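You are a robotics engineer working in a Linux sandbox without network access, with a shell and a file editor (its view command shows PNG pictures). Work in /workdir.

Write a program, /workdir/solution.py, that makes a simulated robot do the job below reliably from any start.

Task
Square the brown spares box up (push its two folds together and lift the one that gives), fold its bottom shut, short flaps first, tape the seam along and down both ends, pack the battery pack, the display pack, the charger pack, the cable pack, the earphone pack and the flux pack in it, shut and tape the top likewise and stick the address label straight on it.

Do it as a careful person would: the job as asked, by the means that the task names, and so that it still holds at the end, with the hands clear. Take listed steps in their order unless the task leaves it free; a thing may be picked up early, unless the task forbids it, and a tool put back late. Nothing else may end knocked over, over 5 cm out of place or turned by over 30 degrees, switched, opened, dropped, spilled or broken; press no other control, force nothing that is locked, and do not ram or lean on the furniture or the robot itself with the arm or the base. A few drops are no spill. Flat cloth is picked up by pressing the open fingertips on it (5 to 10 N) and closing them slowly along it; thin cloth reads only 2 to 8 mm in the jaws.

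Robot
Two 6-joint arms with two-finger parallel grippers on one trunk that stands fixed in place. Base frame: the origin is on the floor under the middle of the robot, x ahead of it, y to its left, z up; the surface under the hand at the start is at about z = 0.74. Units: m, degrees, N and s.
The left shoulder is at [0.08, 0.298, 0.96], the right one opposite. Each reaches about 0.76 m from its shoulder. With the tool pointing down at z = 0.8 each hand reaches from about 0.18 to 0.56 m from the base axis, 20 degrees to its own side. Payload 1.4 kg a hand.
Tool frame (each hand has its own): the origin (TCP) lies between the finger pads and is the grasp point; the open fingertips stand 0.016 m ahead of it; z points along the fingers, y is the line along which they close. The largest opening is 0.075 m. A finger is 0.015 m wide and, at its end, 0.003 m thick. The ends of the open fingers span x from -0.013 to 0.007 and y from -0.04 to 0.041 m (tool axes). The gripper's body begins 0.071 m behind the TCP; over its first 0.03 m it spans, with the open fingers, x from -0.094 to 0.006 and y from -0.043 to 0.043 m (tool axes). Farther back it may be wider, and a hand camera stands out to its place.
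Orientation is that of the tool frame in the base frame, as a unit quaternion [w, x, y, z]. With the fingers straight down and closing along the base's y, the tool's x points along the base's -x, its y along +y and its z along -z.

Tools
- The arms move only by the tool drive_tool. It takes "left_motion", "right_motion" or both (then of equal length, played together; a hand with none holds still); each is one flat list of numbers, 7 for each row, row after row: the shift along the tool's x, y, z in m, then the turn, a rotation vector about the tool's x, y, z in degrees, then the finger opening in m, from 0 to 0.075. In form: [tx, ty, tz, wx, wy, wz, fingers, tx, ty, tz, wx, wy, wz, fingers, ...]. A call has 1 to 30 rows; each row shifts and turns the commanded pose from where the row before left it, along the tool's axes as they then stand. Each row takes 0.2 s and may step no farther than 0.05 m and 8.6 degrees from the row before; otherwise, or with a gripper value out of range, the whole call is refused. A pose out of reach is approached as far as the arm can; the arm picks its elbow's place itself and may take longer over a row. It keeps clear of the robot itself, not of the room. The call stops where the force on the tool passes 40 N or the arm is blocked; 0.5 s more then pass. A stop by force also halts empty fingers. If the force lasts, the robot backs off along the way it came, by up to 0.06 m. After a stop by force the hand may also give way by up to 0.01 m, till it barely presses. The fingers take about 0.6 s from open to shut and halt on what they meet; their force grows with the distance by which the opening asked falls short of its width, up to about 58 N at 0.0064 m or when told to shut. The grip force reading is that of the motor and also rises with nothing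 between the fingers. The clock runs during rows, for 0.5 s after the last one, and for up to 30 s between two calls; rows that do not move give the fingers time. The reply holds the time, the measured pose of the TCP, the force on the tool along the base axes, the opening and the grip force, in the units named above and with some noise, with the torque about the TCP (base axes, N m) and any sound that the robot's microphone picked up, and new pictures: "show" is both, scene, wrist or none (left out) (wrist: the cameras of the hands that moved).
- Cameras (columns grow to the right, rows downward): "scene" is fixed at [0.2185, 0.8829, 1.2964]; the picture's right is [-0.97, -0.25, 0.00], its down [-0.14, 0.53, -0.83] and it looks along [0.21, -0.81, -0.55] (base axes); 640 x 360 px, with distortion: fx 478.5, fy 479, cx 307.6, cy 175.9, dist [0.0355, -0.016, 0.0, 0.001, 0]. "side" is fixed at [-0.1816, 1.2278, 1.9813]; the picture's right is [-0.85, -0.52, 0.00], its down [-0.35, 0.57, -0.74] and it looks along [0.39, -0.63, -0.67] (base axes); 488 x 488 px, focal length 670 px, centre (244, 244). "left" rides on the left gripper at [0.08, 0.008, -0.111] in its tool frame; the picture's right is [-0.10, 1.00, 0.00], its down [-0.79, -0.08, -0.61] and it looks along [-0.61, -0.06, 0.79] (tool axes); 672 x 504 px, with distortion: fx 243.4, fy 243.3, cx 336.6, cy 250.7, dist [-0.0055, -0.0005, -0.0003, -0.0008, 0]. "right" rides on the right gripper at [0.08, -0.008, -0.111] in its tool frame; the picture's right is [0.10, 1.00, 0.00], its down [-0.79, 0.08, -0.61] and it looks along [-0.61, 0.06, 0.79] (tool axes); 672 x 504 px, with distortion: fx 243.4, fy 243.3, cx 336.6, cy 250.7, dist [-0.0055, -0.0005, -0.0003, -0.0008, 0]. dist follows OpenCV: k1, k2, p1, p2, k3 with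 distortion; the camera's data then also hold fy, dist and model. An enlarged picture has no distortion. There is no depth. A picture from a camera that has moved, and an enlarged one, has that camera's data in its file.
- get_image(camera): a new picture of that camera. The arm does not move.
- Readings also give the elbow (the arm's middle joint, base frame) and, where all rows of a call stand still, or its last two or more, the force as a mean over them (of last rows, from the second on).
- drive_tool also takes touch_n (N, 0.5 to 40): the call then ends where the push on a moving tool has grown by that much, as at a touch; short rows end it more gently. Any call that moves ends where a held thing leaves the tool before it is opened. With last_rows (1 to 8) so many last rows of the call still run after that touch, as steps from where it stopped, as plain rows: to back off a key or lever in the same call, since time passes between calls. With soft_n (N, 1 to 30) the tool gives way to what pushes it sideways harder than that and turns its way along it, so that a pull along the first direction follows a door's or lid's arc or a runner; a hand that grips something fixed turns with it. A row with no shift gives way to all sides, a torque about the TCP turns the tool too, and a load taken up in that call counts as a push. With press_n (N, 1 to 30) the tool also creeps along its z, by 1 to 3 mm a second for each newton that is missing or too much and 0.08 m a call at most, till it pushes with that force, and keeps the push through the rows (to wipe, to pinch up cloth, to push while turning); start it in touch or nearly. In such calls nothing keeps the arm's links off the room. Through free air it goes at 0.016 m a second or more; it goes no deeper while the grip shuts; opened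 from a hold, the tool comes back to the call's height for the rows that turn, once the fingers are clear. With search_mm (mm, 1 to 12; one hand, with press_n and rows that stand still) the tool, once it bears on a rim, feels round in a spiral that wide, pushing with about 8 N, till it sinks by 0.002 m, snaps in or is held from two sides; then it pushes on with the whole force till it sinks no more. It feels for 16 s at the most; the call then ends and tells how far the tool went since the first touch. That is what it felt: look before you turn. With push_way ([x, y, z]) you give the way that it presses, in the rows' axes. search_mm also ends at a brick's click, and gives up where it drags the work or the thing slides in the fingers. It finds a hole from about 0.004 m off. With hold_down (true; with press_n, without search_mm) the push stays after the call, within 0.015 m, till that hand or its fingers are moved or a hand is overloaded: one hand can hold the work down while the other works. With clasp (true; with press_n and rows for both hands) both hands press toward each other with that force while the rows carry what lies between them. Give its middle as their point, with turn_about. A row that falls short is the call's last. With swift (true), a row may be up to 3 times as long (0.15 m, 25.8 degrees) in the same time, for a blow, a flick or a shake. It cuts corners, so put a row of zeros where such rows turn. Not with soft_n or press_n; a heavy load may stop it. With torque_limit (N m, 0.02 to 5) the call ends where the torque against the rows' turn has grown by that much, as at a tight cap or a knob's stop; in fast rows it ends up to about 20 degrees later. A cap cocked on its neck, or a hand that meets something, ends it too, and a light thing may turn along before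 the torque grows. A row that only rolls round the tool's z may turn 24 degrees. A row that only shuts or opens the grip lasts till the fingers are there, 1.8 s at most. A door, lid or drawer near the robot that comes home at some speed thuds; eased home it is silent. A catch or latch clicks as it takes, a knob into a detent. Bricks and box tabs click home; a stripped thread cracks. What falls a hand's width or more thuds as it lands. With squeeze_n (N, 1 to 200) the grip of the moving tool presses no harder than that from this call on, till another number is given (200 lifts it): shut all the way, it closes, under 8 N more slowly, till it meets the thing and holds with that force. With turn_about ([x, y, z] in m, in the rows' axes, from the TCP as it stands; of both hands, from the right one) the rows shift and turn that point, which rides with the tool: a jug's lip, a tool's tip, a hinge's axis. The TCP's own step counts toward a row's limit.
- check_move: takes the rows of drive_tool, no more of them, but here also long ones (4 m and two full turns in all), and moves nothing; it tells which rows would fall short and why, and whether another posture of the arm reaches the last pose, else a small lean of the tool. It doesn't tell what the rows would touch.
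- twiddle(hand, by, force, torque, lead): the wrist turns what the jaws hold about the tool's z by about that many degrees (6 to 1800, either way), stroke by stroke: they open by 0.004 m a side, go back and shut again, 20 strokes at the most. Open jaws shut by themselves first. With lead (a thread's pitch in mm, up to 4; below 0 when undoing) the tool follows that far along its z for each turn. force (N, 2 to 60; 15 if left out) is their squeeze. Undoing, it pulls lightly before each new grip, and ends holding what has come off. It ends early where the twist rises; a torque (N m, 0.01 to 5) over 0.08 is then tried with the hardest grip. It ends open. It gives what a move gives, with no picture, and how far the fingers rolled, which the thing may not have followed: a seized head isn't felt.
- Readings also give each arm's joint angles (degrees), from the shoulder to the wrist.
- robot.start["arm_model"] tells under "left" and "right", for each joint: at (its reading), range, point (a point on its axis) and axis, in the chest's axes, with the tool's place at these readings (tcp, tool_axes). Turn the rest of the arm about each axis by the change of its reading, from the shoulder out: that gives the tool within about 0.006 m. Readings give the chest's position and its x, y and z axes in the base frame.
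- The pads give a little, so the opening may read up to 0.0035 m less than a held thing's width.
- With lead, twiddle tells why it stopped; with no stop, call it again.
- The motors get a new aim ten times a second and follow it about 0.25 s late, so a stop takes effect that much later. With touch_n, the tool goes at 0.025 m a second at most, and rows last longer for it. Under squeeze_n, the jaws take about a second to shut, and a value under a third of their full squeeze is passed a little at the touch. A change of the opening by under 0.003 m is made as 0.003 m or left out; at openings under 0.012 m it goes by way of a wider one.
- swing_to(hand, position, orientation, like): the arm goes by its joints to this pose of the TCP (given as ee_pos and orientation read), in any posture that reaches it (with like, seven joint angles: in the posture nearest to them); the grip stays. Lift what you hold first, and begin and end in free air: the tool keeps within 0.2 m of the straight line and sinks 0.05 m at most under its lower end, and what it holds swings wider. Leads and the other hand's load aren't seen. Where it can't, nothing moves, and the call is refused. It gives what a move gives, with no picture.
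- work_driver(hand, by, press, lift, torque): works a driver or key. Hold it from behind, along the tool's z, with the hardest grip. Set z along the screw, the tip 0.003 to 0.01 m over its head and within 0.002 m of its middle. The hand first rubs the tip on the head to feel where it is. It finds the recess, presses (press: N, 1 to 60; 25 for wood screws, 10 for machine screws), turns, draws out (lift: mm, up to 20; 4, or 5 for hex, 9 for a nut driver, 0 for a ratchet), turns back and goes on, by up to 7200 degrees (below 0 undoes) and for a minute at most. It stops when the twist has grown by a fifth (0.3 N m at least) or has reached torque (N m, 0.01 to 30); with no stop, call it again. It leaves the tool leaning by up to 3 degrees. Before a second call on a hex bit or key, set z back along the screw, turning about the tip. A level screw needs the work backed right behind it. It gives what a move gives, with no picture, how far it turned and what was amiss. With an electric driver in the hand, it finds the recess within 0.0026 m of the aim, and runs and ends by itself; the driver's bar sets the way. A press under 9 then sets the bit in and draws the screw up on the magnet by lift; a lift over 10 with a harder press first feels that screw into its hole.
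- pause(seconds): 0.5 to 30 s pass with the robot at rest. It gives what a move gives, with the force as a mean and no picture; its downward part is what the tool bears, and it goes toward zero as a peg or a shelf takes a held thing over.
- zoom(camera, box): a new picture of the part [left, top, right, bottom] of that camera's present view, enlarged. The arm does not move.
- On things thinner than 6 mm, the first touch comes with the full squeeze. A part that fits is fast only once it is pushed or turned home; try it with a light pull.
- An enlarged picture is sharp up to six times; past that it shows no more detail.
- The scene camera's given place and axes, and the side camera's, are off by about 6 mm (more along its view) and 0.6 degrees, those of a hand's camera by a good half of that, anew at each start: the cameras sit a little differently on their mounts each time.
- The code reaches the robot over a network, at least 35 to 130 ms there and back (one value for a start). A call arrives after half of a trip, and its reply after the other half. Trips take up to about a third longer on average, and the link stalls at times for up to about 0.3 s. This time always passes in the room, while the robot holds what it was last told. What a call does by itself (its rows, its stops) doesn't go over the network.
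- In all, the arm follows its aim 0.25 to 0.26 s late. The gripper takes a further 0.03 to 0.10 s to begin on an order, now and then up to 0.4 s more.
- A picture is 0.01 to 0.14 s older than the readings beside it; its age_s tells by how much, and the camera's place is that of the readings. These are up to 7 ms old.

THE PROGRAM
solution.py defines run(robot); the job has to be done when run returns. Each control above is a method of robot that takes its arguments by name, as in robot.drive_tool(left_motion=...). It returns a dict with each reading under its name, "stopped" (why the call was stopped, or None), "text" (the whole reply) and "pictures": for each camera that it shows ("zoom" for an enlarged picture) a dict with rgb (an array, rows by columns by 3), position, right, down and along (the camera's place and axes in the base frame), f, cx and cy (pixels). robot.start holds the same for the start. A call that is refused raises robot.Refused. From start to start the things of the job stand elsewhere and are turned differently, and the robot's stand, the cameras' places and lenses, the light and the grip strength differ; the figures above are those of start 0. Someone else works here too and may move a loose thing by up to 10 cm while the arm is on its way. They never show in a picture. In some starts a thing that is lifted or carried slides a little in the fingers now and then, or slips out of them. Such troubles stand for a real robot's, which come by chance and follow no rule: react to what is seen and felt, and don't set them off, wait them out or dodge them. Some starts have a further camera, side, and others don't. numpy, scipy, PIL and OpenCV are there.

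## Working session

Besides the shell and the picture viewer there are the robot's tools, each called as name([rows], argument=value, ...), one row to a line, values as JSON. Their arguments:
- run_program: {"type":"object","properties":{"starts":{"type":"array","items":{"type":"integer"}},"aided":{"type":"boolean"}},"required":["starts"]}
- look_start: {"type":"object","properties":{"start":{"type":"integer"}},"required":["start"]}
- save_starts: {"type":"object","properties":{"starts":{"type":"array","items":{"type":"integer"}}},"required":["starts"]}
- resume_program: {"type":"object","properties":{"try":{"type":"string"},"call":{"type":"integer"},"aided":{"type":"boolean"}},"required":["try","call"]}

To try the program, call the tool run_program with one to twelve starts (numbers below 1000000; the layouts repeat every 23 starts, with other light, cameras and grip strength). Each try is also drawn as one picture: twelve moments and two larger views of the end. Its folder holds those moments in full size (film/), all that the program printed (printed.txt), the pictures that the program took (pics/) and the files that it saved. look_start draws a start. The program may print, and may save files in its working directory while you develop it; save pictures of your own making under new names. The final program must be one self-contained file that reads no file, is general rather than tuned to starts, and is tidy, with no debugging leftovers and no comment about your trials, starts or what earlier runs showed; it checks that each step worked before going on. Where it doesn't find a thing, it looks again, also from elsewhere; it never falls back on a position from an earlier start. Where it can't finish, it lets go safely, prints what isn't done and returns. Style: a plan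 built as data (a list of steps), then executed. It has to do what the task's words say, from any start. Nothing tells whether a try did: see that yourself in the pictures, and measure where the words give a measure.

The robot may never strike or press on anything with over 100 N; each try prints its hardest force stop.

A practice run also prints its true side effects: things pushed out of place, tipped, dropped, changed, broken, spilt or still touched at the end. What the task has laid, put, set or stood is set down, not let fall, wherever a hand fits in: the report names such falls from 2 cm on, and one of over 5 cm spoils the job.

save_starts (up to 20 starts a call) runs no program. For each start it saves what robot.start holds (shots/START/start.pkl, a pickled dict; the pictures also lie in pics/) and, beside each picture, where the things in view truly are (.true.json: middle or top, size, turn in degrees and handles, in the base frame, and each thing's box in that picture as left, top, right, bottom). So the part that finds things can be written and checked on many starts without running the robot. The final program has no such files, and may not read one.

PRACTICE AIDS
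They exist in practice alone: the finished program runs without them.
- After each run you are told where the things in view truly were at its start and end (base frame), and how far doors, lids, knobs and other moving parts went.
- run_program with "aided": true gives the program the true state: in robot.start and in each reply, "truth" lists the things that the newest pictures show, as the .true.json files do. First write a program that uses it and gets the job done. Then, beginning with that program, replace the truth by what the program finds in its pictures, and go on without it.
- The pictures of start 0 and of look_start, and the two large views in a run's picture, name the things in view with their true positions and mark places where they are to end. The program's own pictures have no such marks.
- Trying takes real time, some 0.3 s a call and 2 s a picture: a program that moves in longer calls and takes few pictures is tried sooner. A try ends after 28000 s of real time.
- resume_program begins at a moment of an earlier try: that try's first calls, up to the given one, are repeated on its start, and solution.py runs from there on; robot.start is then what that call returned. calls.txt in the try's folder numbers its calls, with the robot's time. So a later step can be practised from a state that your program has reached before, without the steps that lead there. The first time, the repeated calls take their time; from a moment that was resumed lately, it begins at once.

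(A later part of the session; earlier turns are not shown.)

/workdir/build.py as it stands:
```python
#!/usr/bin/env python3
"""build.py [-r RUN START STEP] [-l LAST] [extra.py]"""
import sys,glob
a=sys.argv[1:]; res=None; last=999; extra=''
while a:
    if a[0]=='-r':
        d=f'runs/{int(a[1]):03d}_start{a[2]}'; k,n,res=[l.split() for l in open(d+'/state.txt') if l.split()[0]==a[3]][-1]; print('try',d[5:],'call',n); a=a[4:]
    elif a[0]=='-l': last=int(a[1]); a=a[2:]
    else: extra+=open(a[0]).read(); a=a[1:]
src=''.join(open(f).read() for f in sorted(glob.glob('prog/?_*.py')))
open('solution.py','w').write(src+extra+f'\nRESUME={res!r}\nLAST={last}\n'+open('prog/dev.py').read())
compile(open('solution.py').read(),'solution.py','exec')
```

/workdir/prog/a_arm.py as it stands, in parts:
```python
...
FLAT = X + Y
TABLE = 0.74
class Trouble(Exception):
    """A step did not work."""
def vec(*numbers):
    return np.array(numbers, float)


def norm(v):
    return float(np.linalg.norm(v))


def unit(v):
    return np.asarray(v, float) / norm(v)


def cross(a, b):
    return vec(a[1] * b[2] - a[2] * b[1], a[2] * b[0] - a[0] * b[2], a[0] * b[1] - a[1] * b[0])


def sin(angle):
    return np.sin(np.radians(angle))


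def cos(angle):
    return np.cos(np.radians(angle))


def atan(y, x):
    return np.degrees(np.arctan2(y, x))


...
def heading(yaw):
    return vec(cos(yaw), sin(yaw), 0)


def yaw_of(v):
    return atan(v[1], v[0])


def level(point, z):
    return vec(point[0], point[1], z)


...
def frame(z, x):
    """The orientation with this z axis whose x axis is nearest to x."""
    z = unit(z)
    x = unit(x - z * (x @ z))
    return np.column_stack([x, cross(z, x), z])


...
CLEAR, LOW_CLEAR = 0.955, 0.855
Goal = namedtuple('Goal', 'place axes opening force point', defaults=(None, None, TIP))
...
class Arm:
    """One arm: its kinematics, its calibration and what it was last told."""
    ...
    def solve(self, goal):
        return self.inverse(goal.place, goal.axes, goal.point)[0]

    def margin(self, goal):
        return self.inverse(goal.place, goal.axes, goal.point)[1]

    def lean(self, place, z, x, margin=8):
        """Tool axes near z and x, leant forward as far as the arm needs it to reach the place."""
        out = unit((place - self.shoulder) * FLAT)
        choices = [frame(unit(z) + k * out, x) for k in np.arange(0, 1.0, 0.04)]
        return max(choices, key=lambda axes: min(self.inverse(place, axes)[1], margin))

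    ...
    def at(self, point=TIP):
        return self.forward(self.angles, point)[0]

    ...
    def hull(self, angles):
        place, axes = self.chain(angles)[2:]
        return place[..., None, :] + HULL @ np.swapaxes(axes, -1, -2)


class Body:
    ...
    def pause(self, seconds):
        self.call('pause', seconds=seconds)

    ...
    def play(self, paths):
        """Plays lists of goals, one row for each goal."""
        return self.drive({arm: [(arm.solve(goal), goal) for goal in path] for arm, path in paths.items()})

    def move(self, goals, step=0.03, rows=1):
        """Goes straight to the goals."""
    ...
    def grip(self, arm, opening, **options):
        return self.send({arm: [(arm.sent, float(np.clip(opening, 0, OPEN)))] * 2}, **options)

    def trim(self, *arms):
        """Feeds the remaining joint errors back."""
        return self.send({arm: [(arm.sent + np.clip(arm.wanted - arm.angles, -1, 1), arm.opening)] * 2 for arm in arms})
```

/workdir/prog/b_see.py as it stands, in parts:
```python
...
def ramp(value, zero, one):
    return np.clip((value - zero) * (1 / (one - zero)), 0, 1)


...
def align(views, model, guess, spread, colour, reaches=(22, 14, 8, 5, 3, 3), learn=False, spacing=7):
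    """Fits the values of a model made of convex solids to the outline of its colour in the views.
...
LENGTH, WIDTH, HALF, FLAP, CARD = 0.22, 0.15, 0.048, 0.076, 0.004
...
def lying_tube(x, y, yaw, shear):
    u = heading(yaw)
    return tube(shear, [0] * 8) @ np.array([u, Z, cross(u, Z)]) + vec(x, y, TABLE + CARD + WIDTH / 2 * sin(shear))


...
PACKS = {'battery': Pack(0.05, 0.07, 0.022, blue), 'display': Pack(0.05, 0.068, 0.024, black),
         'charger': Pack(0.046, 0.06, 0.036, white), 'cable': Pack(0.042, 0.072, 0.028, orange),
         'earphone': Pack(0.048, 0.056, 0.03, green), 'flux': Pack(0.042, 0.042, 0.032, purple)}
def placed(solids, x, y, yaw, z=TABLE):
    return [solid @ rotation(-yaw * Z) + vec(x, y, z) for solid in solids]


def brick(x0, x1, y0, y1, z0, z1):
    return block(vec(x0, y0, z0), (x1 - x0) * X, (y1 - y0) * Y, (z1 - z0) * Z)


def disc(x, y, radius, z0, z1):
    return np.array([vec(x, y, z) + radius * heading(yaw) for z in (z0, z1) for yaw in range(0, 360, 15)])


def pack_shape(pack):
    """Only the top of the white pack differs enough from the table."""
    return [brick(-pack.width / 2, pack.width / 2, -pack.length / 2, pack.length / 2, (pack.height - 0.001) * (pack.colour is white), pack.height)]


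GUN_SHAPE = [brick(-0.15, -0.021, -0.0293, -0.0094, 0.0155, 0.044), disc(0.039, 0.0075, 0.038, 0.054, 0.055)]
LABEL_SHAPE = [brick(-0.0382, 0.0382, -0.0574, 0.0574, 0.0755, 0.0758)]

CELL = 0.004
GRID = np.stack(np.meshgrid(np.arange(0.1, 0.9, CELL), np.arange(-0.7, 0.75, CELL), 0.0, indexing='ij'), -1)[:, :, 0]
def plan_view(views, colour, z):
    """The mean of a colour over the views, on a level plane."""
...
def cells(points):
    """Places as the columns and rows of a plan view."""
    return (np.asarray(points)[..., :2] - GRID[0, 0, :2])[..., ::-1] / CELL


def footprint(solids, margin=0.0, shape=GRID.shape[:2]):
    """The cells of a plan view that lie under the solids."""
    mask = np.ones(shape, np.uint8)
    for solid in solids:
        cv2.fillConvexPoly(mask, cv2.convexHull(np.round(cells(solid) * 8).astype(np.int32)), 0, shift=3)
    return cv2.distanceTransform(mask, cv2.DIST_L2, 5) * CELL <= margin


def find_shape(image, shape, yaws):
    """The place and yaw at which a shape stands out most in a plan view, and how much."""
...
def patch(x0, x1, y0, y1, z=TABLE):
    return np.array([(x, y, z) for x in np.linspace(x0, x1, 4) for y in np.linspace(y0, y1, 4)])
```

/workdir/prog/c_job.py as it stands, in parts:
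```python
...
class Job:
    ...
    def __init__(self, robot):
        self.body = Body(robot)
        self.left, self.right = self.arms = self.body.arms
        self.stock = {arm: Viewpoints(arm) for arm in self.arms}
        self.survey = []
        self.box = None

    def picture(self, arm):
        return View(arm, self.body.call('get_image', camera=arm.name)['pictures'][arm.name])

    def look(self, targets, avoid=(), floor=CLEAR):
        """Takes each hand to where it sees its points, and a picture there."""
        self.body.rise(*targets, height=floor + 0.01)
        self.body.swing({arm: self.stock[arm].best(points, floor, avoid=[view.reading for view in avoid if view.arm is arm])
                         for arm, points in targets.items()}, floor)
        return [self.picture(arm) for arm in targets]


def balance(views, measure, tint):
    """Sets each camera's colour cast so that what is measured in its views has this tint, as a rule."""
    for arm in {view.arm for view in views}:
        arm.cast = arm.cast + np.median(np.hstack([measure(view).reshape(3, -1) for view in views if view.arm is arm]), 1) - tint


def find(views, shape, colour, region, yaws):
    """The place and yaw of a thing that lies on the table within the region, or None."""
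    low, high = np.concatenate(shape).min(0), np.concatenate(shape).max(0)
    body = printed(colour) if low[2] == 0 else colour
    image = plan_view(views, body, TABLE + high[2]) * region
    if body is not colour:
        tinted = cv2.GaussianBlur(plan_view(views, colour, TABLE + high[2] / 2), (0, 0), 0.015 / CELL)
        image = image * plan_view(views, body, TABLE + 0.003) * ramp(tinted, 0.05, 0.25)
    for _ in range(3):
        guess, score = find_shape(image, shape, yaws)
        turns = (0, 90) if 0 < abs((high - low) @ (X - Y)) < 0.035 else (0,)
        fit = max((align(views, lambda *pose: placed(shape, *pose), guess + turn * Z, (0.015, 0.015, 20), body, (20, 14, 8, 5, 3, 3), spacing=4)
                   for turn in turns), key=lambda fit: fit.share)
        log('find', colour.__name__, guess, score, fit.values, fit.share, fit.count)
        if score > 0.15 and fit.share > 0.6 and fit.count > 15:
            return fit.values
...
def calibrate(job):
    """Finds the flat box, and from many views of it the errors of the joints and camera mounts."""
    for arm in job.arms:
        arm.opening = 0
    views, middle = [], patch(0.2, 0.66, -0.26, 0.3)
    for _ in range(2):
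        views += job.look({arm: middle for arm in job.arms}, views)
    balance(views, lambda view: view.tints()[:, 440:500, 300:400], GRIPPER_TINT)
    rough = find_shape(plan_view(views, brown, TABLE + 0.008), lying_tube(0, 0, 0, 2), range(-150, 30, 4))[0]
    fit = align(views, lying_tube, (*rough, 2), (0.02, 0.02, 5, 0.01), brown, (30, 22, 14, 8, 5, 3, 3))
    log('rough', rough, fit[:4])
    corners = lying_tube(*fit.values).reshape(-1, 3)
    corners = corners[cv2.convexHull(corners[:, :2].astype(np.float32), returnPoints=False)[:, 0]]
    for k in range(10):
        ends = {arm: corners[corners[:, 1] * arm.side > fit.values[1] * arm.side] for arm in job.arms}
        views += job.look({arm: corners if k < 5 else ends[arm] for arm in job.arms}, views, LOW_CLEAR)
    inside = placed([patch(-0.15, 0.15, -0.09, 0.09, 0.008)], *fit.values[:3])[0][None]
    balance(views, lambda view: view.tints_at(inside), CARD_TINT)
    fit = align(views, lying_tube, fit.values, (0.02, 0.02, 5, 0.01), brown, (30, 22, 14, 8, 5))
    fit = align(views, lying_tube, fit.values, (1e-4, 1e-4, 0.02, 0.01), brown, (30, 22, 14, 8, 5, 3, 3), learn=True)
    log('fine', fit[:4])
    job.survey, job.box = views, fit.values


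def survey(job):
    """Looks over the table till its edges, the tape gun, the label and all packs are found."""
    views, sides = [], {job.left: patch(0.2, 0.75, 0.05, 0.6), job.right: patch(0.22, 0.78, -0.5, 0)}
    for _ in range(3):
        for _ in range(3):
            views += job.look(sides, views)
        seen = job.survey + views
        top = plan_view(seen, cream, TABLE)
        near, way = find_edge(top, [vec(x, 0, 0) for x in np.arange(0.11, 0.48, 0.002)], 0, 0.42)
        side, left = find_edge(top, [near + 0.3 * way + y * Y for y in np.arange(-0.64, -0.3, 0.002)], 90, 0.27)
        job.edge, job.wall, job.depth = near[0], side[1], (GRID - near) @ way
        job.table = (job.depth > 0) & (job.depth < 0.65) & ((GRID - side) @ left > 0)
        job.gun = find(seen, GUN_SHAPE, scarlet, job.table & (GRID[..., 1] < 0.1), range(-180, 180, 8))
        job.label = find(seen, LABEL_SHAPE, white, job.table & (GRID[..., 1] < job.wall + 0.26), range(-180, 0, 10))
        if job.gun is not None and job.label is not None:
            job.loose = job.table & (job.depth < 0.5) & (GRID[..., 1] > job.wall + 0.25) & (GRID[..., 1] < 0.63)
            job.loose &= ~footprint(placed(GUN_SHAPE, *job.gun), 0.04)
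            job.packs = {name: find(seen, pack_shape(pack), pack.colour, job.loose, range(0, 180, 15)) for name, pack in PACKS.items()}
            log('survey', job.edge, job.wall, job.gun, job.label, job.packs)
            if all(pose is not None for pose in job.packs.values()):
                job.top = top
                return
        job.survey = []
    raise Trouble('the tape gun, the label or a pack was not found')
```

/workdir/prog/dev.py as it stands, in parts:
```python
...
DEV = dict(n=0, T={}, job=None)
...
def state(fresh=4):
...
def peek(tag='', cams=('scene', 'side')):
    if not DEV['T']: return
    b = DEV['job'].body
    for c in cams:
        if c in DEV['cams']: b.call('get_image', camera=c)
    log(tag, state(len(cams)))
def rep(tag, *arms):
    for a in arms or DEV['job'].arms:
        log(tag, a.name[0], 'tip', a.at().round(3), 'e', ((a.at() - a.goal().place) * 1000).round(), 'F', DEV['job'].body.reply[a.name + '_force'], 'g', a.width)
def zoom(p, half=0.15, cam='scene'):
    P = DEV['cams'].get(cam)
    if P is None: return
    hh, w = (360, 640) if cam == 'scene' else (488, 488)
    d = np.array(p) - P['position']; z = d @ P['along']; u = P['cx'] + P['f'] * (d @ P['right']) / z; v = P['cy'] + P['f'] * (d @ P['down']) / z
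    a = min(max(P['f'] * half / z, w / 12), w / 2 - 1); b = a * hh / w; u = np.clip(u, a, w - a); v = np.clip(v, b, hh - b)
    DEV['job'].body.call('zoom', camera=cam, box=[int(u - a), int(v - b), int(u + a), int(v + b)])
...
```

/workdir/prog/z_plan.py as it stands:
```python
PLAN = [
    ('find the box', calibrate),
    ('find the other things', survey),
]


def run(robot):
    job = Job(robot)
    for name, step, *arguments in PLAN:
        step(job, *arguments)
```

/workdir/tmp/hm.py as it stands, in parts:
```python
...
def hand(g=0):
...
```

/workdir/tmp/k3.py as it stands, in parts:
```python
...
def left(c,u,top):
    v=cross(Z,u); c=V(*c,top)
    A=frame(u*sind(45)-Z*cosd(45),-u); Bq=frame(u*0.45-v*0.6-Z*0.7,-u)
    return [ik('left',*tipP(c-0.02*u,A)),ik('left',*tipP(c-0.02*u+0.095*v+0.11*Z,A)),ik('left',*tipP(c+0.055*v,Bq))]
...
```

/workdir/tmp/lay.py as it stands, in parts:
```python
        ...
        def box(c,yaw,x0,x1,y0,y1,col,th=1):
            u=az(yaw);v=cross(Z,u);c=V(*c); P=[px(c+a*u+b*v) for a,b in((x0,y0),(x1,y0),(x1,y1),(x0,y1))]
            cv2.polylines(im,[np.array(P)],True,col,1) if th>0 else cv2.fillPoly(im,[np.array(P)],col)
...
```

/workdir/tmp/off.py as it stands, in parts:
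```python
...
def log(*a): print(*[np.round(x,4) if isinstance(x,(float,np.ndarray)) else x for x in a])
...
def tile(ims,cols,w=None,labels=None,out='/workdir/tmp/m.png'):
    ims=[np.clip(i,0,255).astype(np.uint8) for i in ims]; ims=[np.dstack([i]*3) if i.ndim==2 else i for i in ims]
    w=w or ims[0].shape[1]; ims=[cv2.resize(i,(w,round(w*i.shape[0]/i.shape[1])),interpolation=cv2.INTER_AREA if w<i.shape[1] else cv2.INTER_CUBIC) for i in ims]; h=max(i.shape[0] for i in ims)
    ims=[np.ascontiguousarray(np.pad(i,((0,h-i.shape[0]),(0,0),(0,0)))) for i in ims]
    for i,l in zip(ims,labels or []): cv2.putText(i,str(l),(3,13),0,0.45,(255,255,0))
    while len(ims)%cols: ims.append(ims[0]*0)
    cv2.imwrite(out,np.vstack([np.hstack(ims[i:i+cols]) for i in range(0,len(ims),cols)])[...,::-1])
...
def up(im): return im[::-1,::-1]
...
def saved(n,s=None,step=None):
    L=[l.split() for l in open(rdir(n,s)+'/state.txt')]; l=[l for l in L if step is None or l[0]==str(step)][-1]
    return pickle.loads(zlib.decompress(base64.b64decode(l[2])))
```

```bash
cd /workdir && python3 - <<'E'
s=open('prog/c_job.py').read()
s=s.replace('''                job.top = top
                return
''','''                job.fixed = fixtures(job, top)
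                return
''')
s=s.replace('''def survey(job):''','''def fixtures(job, top):
    """The cells that are off the table or under something that is not to be moved."""
    movable = [placed(pack_shape(PACKS[name]), *pose)[0] for name, pose in job.packs.items()]
    taken = (top < 0.6) & ~footprint([*movable, *lying_tube(*job.box), *placed(GUN_OUTLINE, *job.gun)], 0.025) & job.table
    return ~job.table | (cv2.morphologyEx(taken.astype(np.uint8), cv2.MORPH_OPEN, np.ones((11, 11))) > 0)


def survey(job):''')
s=s.replace('''        self.box = None
''','''        self.box, self.floor = None, LOW_CLEAR
''')
s=s.replace('''    def look(self, targets, avoid=(), floor=CLEAR):
        """Takes each hand to where it sees its points, and a picture there."""
''','''    def look(self, targets, avoid=(), floor=None):
        """Takes each hand to where it sees its points, and a picture there."""
        floor = floor or self.floor
''')
s=s.replace("job.look({arm: middle for arm in job.arms}, views)","job.look({arm: middle for arm in job.arms}, views, CLEAR)")
s=s.replace("for arm in job.arms}, views, LOW_CLEAR)","for arm in job.arms}, views)")
s=s.replace("job.look(sides, views)","job.look(sides, views, CLEAR)")
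s=s.replace('''        return [self.picture(arm) for arm in targets]
''','''        return [self.picture(arm) for arm in targets]

    def hover(self, goals):
        return self.body.hover(goals, self.floor + 0.01)

    def rise(self, *arms):
        return self.body.rise(*arms, height=self.floor + 0.01)

    def park(self, *arms):
        """Takes the hands up and out to their own sides."""
        self.hover({arm: Goal(vec(0.3, 0.28 * arm.side, 0.98), frame(0.35 * X - Z, -X)) for arm in arms})

    def sight(self, arm, shape, colour, pose, yaws, region):
        """Looks at a thing where it was last seen, and farther round if it is not there."""
        views = []
        for reach in (0.04, 0.13, 0.13, 0.3):
            around = patch(-reach, reach, -reach, reach) + level(pose, 0)
            for _ in range(2):
                views += self.look({arm: around}, views)
            found = find(views, shape, colour, region & (np.linalg.norm(GRID - level(pose, 0), axis=2) < reach + 0.16), yaws)
            if found is not None:
                return found
        raise Trouble('it is not where it was')
''')
open('prog/c_job.py','w').write(s)
s=open('prog/b_see.py').read()
s=s.replace('''LABEL_SHAPE =''','''GUN_OUTLINE = [GUN_SHAPE[0], disc(0.039, 0.0075, 0.055, 0, 0.055), brick(-0.02, 0.154, -0.063, -0.005, 0, 0.055)]
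LABEL_SHAPE =''')
s=s.replace('''def footprint(solids, margin=0.0, shape=GRID.shape[:2]):
    """The cells of a plan view that lie under the solids."""
    mask = np.ones(shape, np.uint8)
    for solid in solids:
        cv2.fillConvexPoly(mask, cv2.convexHull(np.round(cells(solid) * 8).astype(np.int32)), 0, shift=3)
    return cv2.distanceTransform(mask, cv2.DIST_L2, 5) * CELL <= margin
''','''def cell_of(point):
    return tuple(np.clip(np.round(cells(point)[::-1]).astype(int), 0, np.array(GRID.shape[:2]) - 1))


def distance_to(mask):
    return cv2.distanceTransform((~mask).astype(np.uint8), cv2.DIST_L2, 5) * CELL


def range_from(point):
    return np.linalg.norm(GRID - level(point, 0), axis=2)


def footprint(solids, margin=0.0, shape=GRID.shape[:2]):
    """The cells of a plan view that lie under the solids."""
    mask = np.zeros(shape, np.uint8)
    for solid in solids:
        cv2.fillConvexPoly(mask, cv2.convexHull(np.round(cells(solid) * 8).astype(np.int32)), 1, shift=3)
    return distance_to(mask > 0) <= margin


def route(toll, prize, start):
    """The cheapest way from the start, with a toll for each cell passed and a price for ending there."""
    far, toll = prize.astype(np.float32), toll.astype(np.float32)
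    for _ in range(250):
        for kernel, length in ((cv2.MORPH_CROSS, 1), (cv2.MORPH_RECT, 1.42)):
            far = np.minimum(far, cv2.erode(far, cv2.getStructuringElement(kernel, (3, 3))) + toll * np.float32(length))
    way = [cell_of(start)]
    while far[way[-1]] < prize[way[-1]] - 0.1 and len(way) < 400:
        i, j = way[-1]
        way.append(min(((i + a, j + b) for a in (-1, 0, 1) for b in (-1, 0, 1) if a or b),
                       key=lambda cell: far[cell] + toll[i, j] * np.hypot(cell[0] - i, cell[1] - j)))
    return np.array([GRID[cell] for cell in way])
''')
open('prog/b_see.py','w').write(s)
s=open('prog/c_job.py').read()
s=s.replace("(np.linalg.norm(GRID - level(pose, 0), axis=2) < reach + 0.16)","(range_from(pose) < reach + 0.16)")
open('prog/c_job.py','w').write(s)
E
cat > prog/d_packs.py <<'E'


# ---------------------------------------------------------------- moving the packs

BEAM, DRAG_REACH, PACK_TILT, PACK_OFFSET, PACK_DEPTH = 0.17, 0.68, 9, 0.011, 0.009


def pack_solid(name, pose):
    return placed(pack_shape(PACKS[name]._replace(colour=None)), *pose)[0]


def locate_pack(job, name):
    pose, pack = job.packs[name], PACKS[name]
    others = footprint([pack_solid(*other) for other in job.packs.items() if other[0] != name])
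    job.packs[name] = job.sight(job.left if pose[1] > -0.03 else job.right, pack_shape(pack), pack.colour, pose,
                                range(0, 180, 15), job.loose & ~others)
    return job.packs[name]


def pack_grasp(name, pose, turn, tilt):
    x = heading(pose[2] + turn)
    return Goal(level(pose, TABLE + PACKS[name].height - PACK_DEPTH) + PACK_OFFSET * x, frame(sin(tilt) * x - cos(tilt) * Z, x))


def raised(goal, height):
    return goal._replace(place=goal.place + height * Z)


def reachable(arm, goal, margin=3):
    """Whether the arm gets to the goal and a little above it, clear of the robot's trunk."""
    return min(arm.margin(goal), arm.margin(raised(goal, 0.03))) > margin and arm.hull(arm.solve(goal))[:, 0].min() > BEAM


def find_grasp(arm, name, pose, tilts=(9, 3, 15, -3, -9, 21, -15)):
    """The turn and tilt with which the arm can take a pack by its width, or None."""
    turns = (90, -90) if PACKS[name].length > PACKS[name].width else (90, -90, 0, 180)
    for tilt in tilts:
        good = [turn for turn in turns if reachable(arm, pack_grasp(name, pose, turn, tilt))]
        if good:
            return min(good, key=lambda turn: abs(arm.solve(pack_grasp(name, pose, turn, tilt))[5])), tilt
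    return None


def obstacles(job, name):
    """Everything that a pack could run into."""
    solids = [pack_solid(*other) for other in job.packs.items() if other[0] != name]
    return footprint(solids + placed(GUN_OUTLINE, *job.gun) + job.box_outline()) | job.fixed


def holds(arm, name):
    return -0.007 < arm.width - PACKS[name].width < 0.004


def pick_up(job, name, turn, tilt):
    """Takes a pack from the table with the left hand. False if it is not held."""
    body, arm = job.body, job.left
    goal = pack_grasp(name, job.packs[name], turn, tilt)._replace(opening=PACKS[name].width + 0.022)
    if job.hover({arm: goal}) and body.move({arm: raised(goal, 0.025)}) and body.move({arm: goal}, 0.012) and body.trim(arm):
        rep('pick', arm)
        if norm(arm.at() - goal.place) < 0.006 and body.grip(arm, 0, squeeze_n=14) and holds(arm, name):
            body.move({arm: raised(goal, 0.03)._replace(opening=0)}, 0.015)
            if holds(arm, name) and job.rise(arm) and holds(arm, name):
                return True
    body.grip(arm, goal.opening, squeeze_n=200)
    job.rise(arm)
    return False


def set_down(job, name, pose, turn, tilt):
    body, arm, goal = job.body, job.left, pack_grasp(name, pose, turn, tilt)
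    job.hover({arm: goal})
    if holds(arm, name):
        body.move({arm: raised(goal, 0.02)})
        body.move({arm: raised(goal, -0.002)}, 0.008)
    body.grip(arm, PACKS[name].width + 0.018, squeeze_n=200)
    job.rise(arm)
    job.packs[name] = pose


def free_place(job, name, zone, turn, tilt):
    """A pose outside the zone where the held pack can be set down and taken up again, or None."""
    room = distance_to(obstacles(job, name))
    cost = range_from(job.packs[name]) - 4 * np.minimum(room, 0.075) + 9 * ((room < 0.052) | (distance_to(zone) < 0.04) | (range_from(job.left.shoulder) > 0.49))
    for _ in range(12):
        cell = np.unravel_index(cost.argmin(), cost.shape)
        if cost[cell] > 5:
            break
        for roll in (60, -60, 90, -90, 30, -30, 0):
            pose = vec(*GRID[cell][:2], yaw_of(job.left.shoulder - GRID[cell]) + roll - turn)
            if all(reachable(job.left, pack_grasp(name, pose, turn, angle), 6) for angle in (tilt, PACK_TILT)):
                return pose
        cost += 9 * (range_from(GRID[cell]) < 0.02)
    return None


def drag_way(job, name, zone):
    """A way for a pack out of the zone, if possible to where the left hand can take it."""
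    taken, outline = obstacles(job, name), footprint([pack_solid(name, (*GRID[14, 14, :2], job.packs[name][2]))], 0, (29, 29))
    gap = distance_to(cv2.dilate(taken.astype(np.uint8), outline.astype(np.uint8)) > 0)
    reach = [range_from(arm.shoulder) for arm in job.arms]
    toll = 1 + 12 * ramp(gap, 0.02, 0) + 40 * (gap == 0) + 1000 * ((distance_to(job.fixed) < 0.025) | (np.minimum(*reach) > DRAG_REACH))
    prize = 80 * (reach[0] > 0.455) + 100 * reach[0] + 150 * ramp(gap, 0.03, 0.01) + 1e5 * ((distance_to(zone) < 0.04) | (reach[0] > DRAG_REACH - 0.02))
    return route(toll, prize + 1000 * (GRID[..., 0] < 0.23), job.packs[name])


def drag(job, name, way):
    """Slides a pack along a way, or as far along it as one arm reaches, with a fingertip on its top."""
    arm = job.left if norm((way[0] - job.left.shoulder) * FLAT) < DRAG_REACH - 0.02 else job.right
    way = way[np.cumprod(np.linalg.norm((way - arm.shoulder) * FLAT, axis=1) < DRAG_REACH) > 0]
    places = way[np.linspace(0, len(way) - 1, len(way) // 3 + 2).astype(int)] + (TABLE + PACKS[name].height) * Z
    paths = [[Goal(p, arm.lean(p + 0.015 * Z, -Z, side * cross(Z, p - arm.shoulder)), 0, -3 * Z) for p in places] for side in (-arm.side, arm.side)]
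    path = max(paths, key=lambda path: min(min(arm.margin(goal) for goal in path), 3))
    job.park(*(other for other in job.arms if other is not arm and other.at()[1] * other.side < 0.2))
    if job.hover({arm: path[0]}) and job.body.move({arm: raised(path[0], 0.015)._replace(force=None)}):
        job.body.move({arm: path[0]._replace(force=None)}, 0.006)
        job.body.play({arm: path[:1] * 2 + path + path[-1:] * 2})
        rep('dragged', arm)
        job.packs[name] = vec(*arm.at()[:2], job.packs[name][2])
        job.body.move({arm: path[-1]._replace(place=arm.at(), force=None)}, rows=2)
    job.rise(arm)


def clear_zone(job, zone):
    """Moves the packs out of a part of the table."""
    for _ in range(16):
        inside = [name for name, pose in job.packs.items() if (footprint([pack_solid(name, pose)]) & zone).any()]
        if not inside:
            return
        name = min(inside, key=lambda name: norm(job.packs[name][:2] - job.left.shoulder[:2]))
        if not (footprint([pack_solid(name, locate_pack(job, name))]) & zone).any():
            continue
        grasp = find_grasp(job.left, name, job.packs[name])
        place = grasp and free_place(job, name, zone, *grasp)
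        log('clear', name, job.packs[name], grasp, place)
        if place is not None and pick_up(job, name, *grasp):
            set_down(job, name, place, *grasp)
        else:
            drag(job, name, drag_way(job, name, zone))
        locate_pack(job, name)
        log('now', job.packs[name], DEV['T'].get(name + ' pack', {}).get('centre'), DEV['T'].get(name + ' pack', {}).get('tilt'))
    raise Trouble('the packs are still in the way')
E
cat > prog/e_square.py <<'E'


# ---------------------------------------------------------------- squaring the box up

FOLD = (LENGTH + WIDTH) / 2


def flat_place(job):
    """Where the flat box is best opened: well on the table, with room for a finger beside the tape gun."""
    taken = footprint(placed(GUN_OUTLINE, *job.gun))
    for y in np.arange(-0.01, 0.15, 0.005):
        pose = vec(max(0.38, job.edge + 0.1), y, -87)
        if not (taken & footprint(placed([brick(-FOLD, FOLD, -0.125, 0.125, 0, 0), brick(0, FOLD + 0.03, -0.04, 0.04, 0, 0)], *pose), 0.012)).any():
            break
    return pose


def work_zone(job):
    """The part of the table that the box and the hands need."""
    target = flat_place(job)
    swept = [solid for pose in np.linspace(job.box[:3], target, 6)[1:] for solid in lying_tube(*pose, 2)]
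    return footprint(swept, 0.008) | (range_from(level(target, 0) - (FOLD + 0.02) * heading(target[2])) < 0.065) | (GRID[..., 1] < 0.23)


def make_room(job):
    clear_zone(job, work_zone(job))
E
python3 - <<'E'
s=open('/workdir/prog/c_job.py').read()
s=s.replace('''    def picture(self''','''    def box_outline(self):
        return list(lying_tube(*self.box))

    def picture(self''')
open('/workdir/prog/c_job.py','w').write(s)
s=open('/workdir/prog/z_plan.py').read()
s=s.replace("survey),\n","survey),\n    ('move the packs out of the way', make_room),\n")
open('/workdir/prog/z_plan.py','w').write(s)
E
cat > tmp/s2.py <<'E'
exec(open('/workdir/tmp/off.py').read())
ims=[]
for s in (3,7,14,15,17,20,21,22):
    S=saved(61,s); job=object.__new__(Job); job.__dict__.update(S['job']); job.left,job.right=job.arms=Arm('left',1),Arm('right',-1)
    job.fixed=fixtures(job,job.top); zone=work_zone(job); im=np.full(GRID.shape,255,np.uint8); im[zone]=(255,255,190); im[job.fixed]=90; im[footprint(job.box_outline())]=(200,150,100); im[footprint(placed(GUN_OUTLINE,*job.gun))]=(255,0,0)
    for n,p in job.packs.items(): im[footprint([pack_solid(n,p)])]=(150,200,255)
    t=time.time(); out=[]
    for _ in range(12):
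        inside=[name for name,pose in job.packs.items() if (footprint([pack_solid(name,pose)])&zone).any()]
        if not inside: break
        name=min(inside,key=lambda name:norm(job.packs[name][:2]-job.left.shoulder[:2])); g=find_grasp(job.left,name,job.packs[name]); place=g and free_place(job,name,zone,*g)
        if place is not None: way=np.array([job.packs[name],place]); job.packs[name]=place; col=(0,200,0)
        else: way=drag_way(job,name,zone); job.packs[name]=vec(*way[-1][:2],job.packs[name][2]); col=(255,0,255)
        out.append((name,g,place is not None)); cv2.polylines(im,[cells(way).round().astype(np.int32)],False,col); cv2.polylines(im,[cv2.convexHull(cells(pack_solid(name,job.packs[name])).round().astype(np.int32))],True,(0,0,255))
    print(s,flat_place(job).round(2),out,round(time.time()-t,1)); ims.append(up(im)[20:,20:-20])
tile(ims,3,480)
E
python3 tmp/s2.py
```

```text
3 [  0.38   0.   -87.  ] [('display', (90, 9), True), ('display', (90, 9), True), ('display', (90, 9), True), ('display', (90, 9), True), ('display', (90, 9), True), ('display', (90, 9), True), ('display', (90, 9), True), ('display', (90, 9), True), ('display', (90, 9), True), ('display', (90, 9), True), ('display', (90, 9), True), ('display', (90, 9), True)] 0.3
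7 [  0.38   0.04 -87.  ] [('flux', (0, 9), True), ('cable', (90, 9), True), ('charger', None, False), ('earphone', None, False)] 0.2
14 [  0.38   0.06 -87.  ] [('battery', (90, 9), True), ('battery', (90, 9), True), ('battery', (90, 9), True), ('battery', (90, 9), True), ('battery', (90, 9), True), ('battery', (90, 9), True), ('battery', (90, 9), True), ('battery', (90, 9), True), ('battery', (90, 9), True), ('battery', (90, 9), True), ('battery', (90, 9), True), ('battery', (90, 9), True)] 0.2
15 [  0.38   0.   -87.  ] [('battery', (90, 9), True), ('battery', (90, 9), True), ('battery', (90, 9), True), ('battery', (90, 9), True), ('battery', (90, 9), True), ('battery', (90, 9), True), ('battery', (90, 9), True), ('battery', (90, 9), True), ('battery', (90, 9), True), ('battery', (90, 9), True), ('battery', (90, 9), True), ('battery', (90, 9), True)] 0.3
17 [  0.38   0.1  -87.  ] [('charger', (90, 9), True), ('flux', (90, 9), True), ('earphone', (90, 3), True)] 0.1
20 [  0.38   0.06 -87.  ] [('battery', (90, 9), True), ('charger', (90, 9), True)] 0.0
21 [  0.38  -0.01 -87.  ] [('battery', (90, 9), True), ('earphone', None, False), ('charger', None, False)] 0.1
22 [  0.38  -0.01 -87.  ] [('charger', (-90, 9), True), ('cable', (90, -15), True), ('flux', None, False), ('earphone', None, False)] 0.1
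```

View /workdir/tmp/m.png

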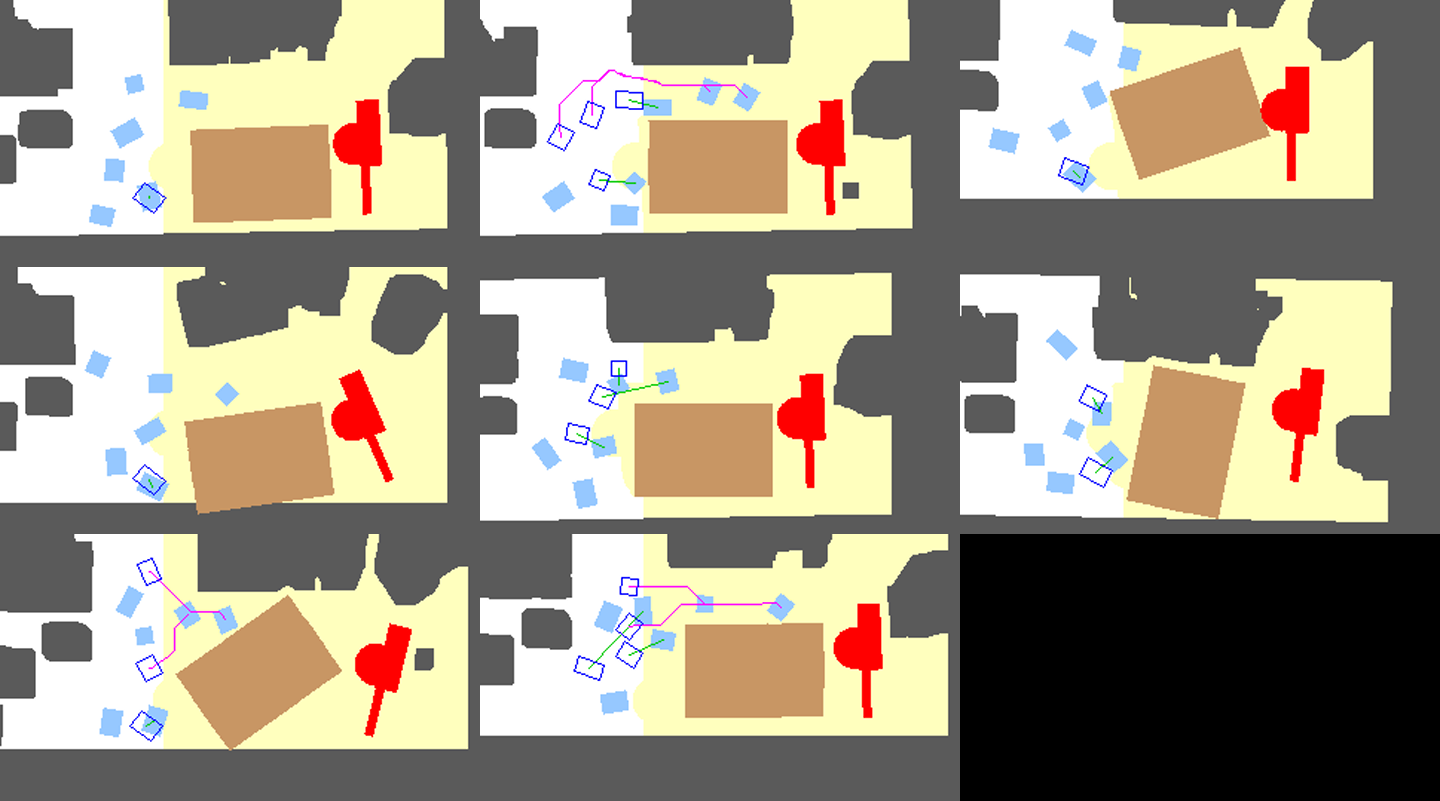

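```bash
cd /workdir && sed -i 's/(distance_to(zone) < 0.04)/(distance_to(zone) < 0.054)/' prog/d_packs.py && cat >> prog/e_square.py <<'E'


def locate_lying(job, shear=2):
    """Measures the place, yaw and shear of the box while it lies on a long wall."""
    views, guess = [], vec(*job.box[:3], shear)
    for attempt in range(3):
        corners = lying_tube(*guess).reshape(-1, 3)[::7]
        for _ in range(1 + attempt):
            views += job.look({arm: corners if attempt == 0 else patch(0.2, 0.66, -0.26, 0.3) for arm in job.arms}, views)
        if attempt:
            guess[:3] = find_shape(plan_view(views, brown, TABLE + 0.008), lying_tube(0, 0, 0, 2), range(-150, 30, 4))[0]
        fits = [align(views, lying_tube, guess + vec(0, 0, 0, more), (0.02, 0.02, 5, 15), brown, (40, 30, 22, 14, 8, 5, 3, 3))
                for more in ((0,) if shear == 2 else (0, -20, 20, 2 - shear))]
        fit = max(fits, key=lambda fit: fit.share)
        log('lying', fit.values, fit.share, fit.count, state(2))
        if fit.share > 0.6:
            job.box = fit.values
            return job.box
    raise Trouble('the box is not to be seen')


def slide_flat(job):
    """Slides the flat box to its place with a fingertip of each hand."""
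    target = flat_place(job)
    for _ in range(6):
        pose = locate_lying(job)[:3]
        change = target - pose
        if norm(change[:2]) < 0.015 and abs(change[2]) < 5:
            return
        change *= min(1, 40 / max(abs(change[2]), 1))
        paths = {arm: [] for arm in job.arms}
        for k in np.linspace(0, 1, int(norm(change[:2]) / 0.012 + abs(change[2]) / 5) + 3):
            for arm in job.arms:
                out = heading(90 * arm.side + (k - 0.5) * change[2])
                place = level(pose + k * change, TABLE + 0.009) + 0.095 * out
                paths[arm].append(Goal(place, arm.lean(place, 0.25 * X - Z - 0.4 * out, -X), 0, -3 * Z))
        first = {arm: path[0]._replace(force=None) for arm, path in paths.items()}
        if job.hover(first) and job.body.move({arm: raised(goal, 0.015) for arm, goal in first.items()}) and job.body.move(first, 0.006):
            job.body.play({arm: path[:1] * 2 + path + path[-1:] * 2 for arm, path in paths.items()})
            job.body.move({arm: path[-1]._replace(place=arm.at(), force=None) for arm, path in paths.items()}, rows=2)
            job.box[:3] = pose + change
        job.rise(*job.arms)
    raise Trouble('the flat box does not slide')


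def folds(job):
    """The box's left fold and its hinge on the table, and the ways along and across it."""
    x, y, yaw, shear = job.box
    u = heading(yaw)
    middle = vec(x, y, TABLE + CARD) - WIDTH / 2 * cos(shear) * u
    return middle - LENGTH / 2 * u, middle + LENGTH / 2 * u, u, cross(Z, u)


def stop_at_fold(job, fold, u, v):
    """The left fingertip as a stop at the left fold."""
    return Goal(level(fold, TABLE) - 0.004 * u, frame(sin(40) * u - cos(40) * Z + 0.1 * v, -v), 0)


def crack(job):
    """Pushes the two folds together and lifts the right one as it gives, till the end walls are upright."""
    body, left, right = job.body, job.left, job.right
    fold, hinge, u, v = folds(job)
    stop, push = stop_at_fold(job, fold, u, v), Goal(level(hinge, TABLE) + (WIDTH + 0.005) * u, frame(0.08 * v - Z, -v), 0)

    def both(gap, heights):
        return {left: stop._replace(place=stop.place - gap * u + heights[0] * Z), right: push._replace(place=push.place + gap * u + heights[1] * Z)}

    job.hover(both(0.014, (0, 0)))
    body.move(both(0.014, (0.015, 0.015)))
    body.move(both(0.014, (-0.004, -0.004)), 0.005)
    ground = vec(left.at()[2], right.at()[2]) - TABLE
    log('ground', ground)
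    body.move(both(0.014, ground + (0.002, 0.004)), rows=2)
    body.move(both(0, ground + (0.001, 0.003)), 0.005)
    stop, push = both(0, ground + (0, 0.003)).values()

    def squeeze(place, force, rows):
        way = unit(place - stop.place)
        return body.move({left: stop._replace(force=force * (way @ u) * u - (4 + 0.3 * force) * Z),
                          right: push._replace(place=place, force=0.4 * Z - force * way)}, rows=rows)

    squeeze(push.place, 6, 2)
    rep('touch')
    squeeze(push.place + 0.03 * Z, 6, 4)
    span = norm(right.at() - left.at())
    for force in (12, 16, 20, 23, 26, 29, 32):
        squeeze(push.place + 0.03 * Z, force, 3)
        rep(f'F{force} {(span - norm(right.at() - left.at())) * 1000:.1f}', right); peek()
        if norm(right.at() - left.at()) < span - 0.007:
            break
    extra = 0
    angle = 10
    for _ in range(16):
        arm = right.at() - (left.at() - stop.place) @ u * u - hinge
        last, angle = angle, atan(arm[2] + 0.005, arm @ u)
        if angle > 98:
            break
        extra = np.clip(extra + 0.15 * (10 - (angle - last)), -2, 8)
        aim = angle + 10
        squeeze(hinge + (WIDTH + 0.003) * (cos(aim) * u + sin(aim) * Z) - 0.007 * Z, np.interp(angle, (14, 25, 60, 95), (20, 12, 7, 6)) + extra, 2)
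        log('arc', angle, norm(arm), extra, (right.at() - hinge) @ v); peek()
    body.pause(3)
    zoom(hinge, 0.3)
    for aim in np.arange(angle - 10, 35, -12):
        squeeze(hinge + (WIDTH + 0.003) * (cos(aim) * u + sin(aim) * Z) - 0.007 * Z, np.interp(aim, (30, 60, 90), (-6, 0, 2)), 2)
    body.move({left: raised(stop, 0.004)._replace(place=stop.place - 0.01 * u + 0.004 * Z), right: push._replace(place=right.at() + 0.04 * u)})
    body.move({left: stop._replace(place=stop.place - 0.04 * u + 0.05 * Z)})
    peek()
    job.floor = 0.92
    job.rise(left, right)
    job.box[:2] += (WIDTH / 2 * (cos(48) - 1) * u)[:2]
    locate_lying(job, 48)
E
python3 - <<'E'
s=open('/workdir/prog/z_plan.py').read()
s=s.replace("make_room),\n","make_room),\n    ('slide the flat box to the middle', slide_flat),\n    ('push the folds together', crack),\n")
open('/workdir/prog/z_plan.py','w').write(s)
E
./build.py
```

```text
(no output)
```

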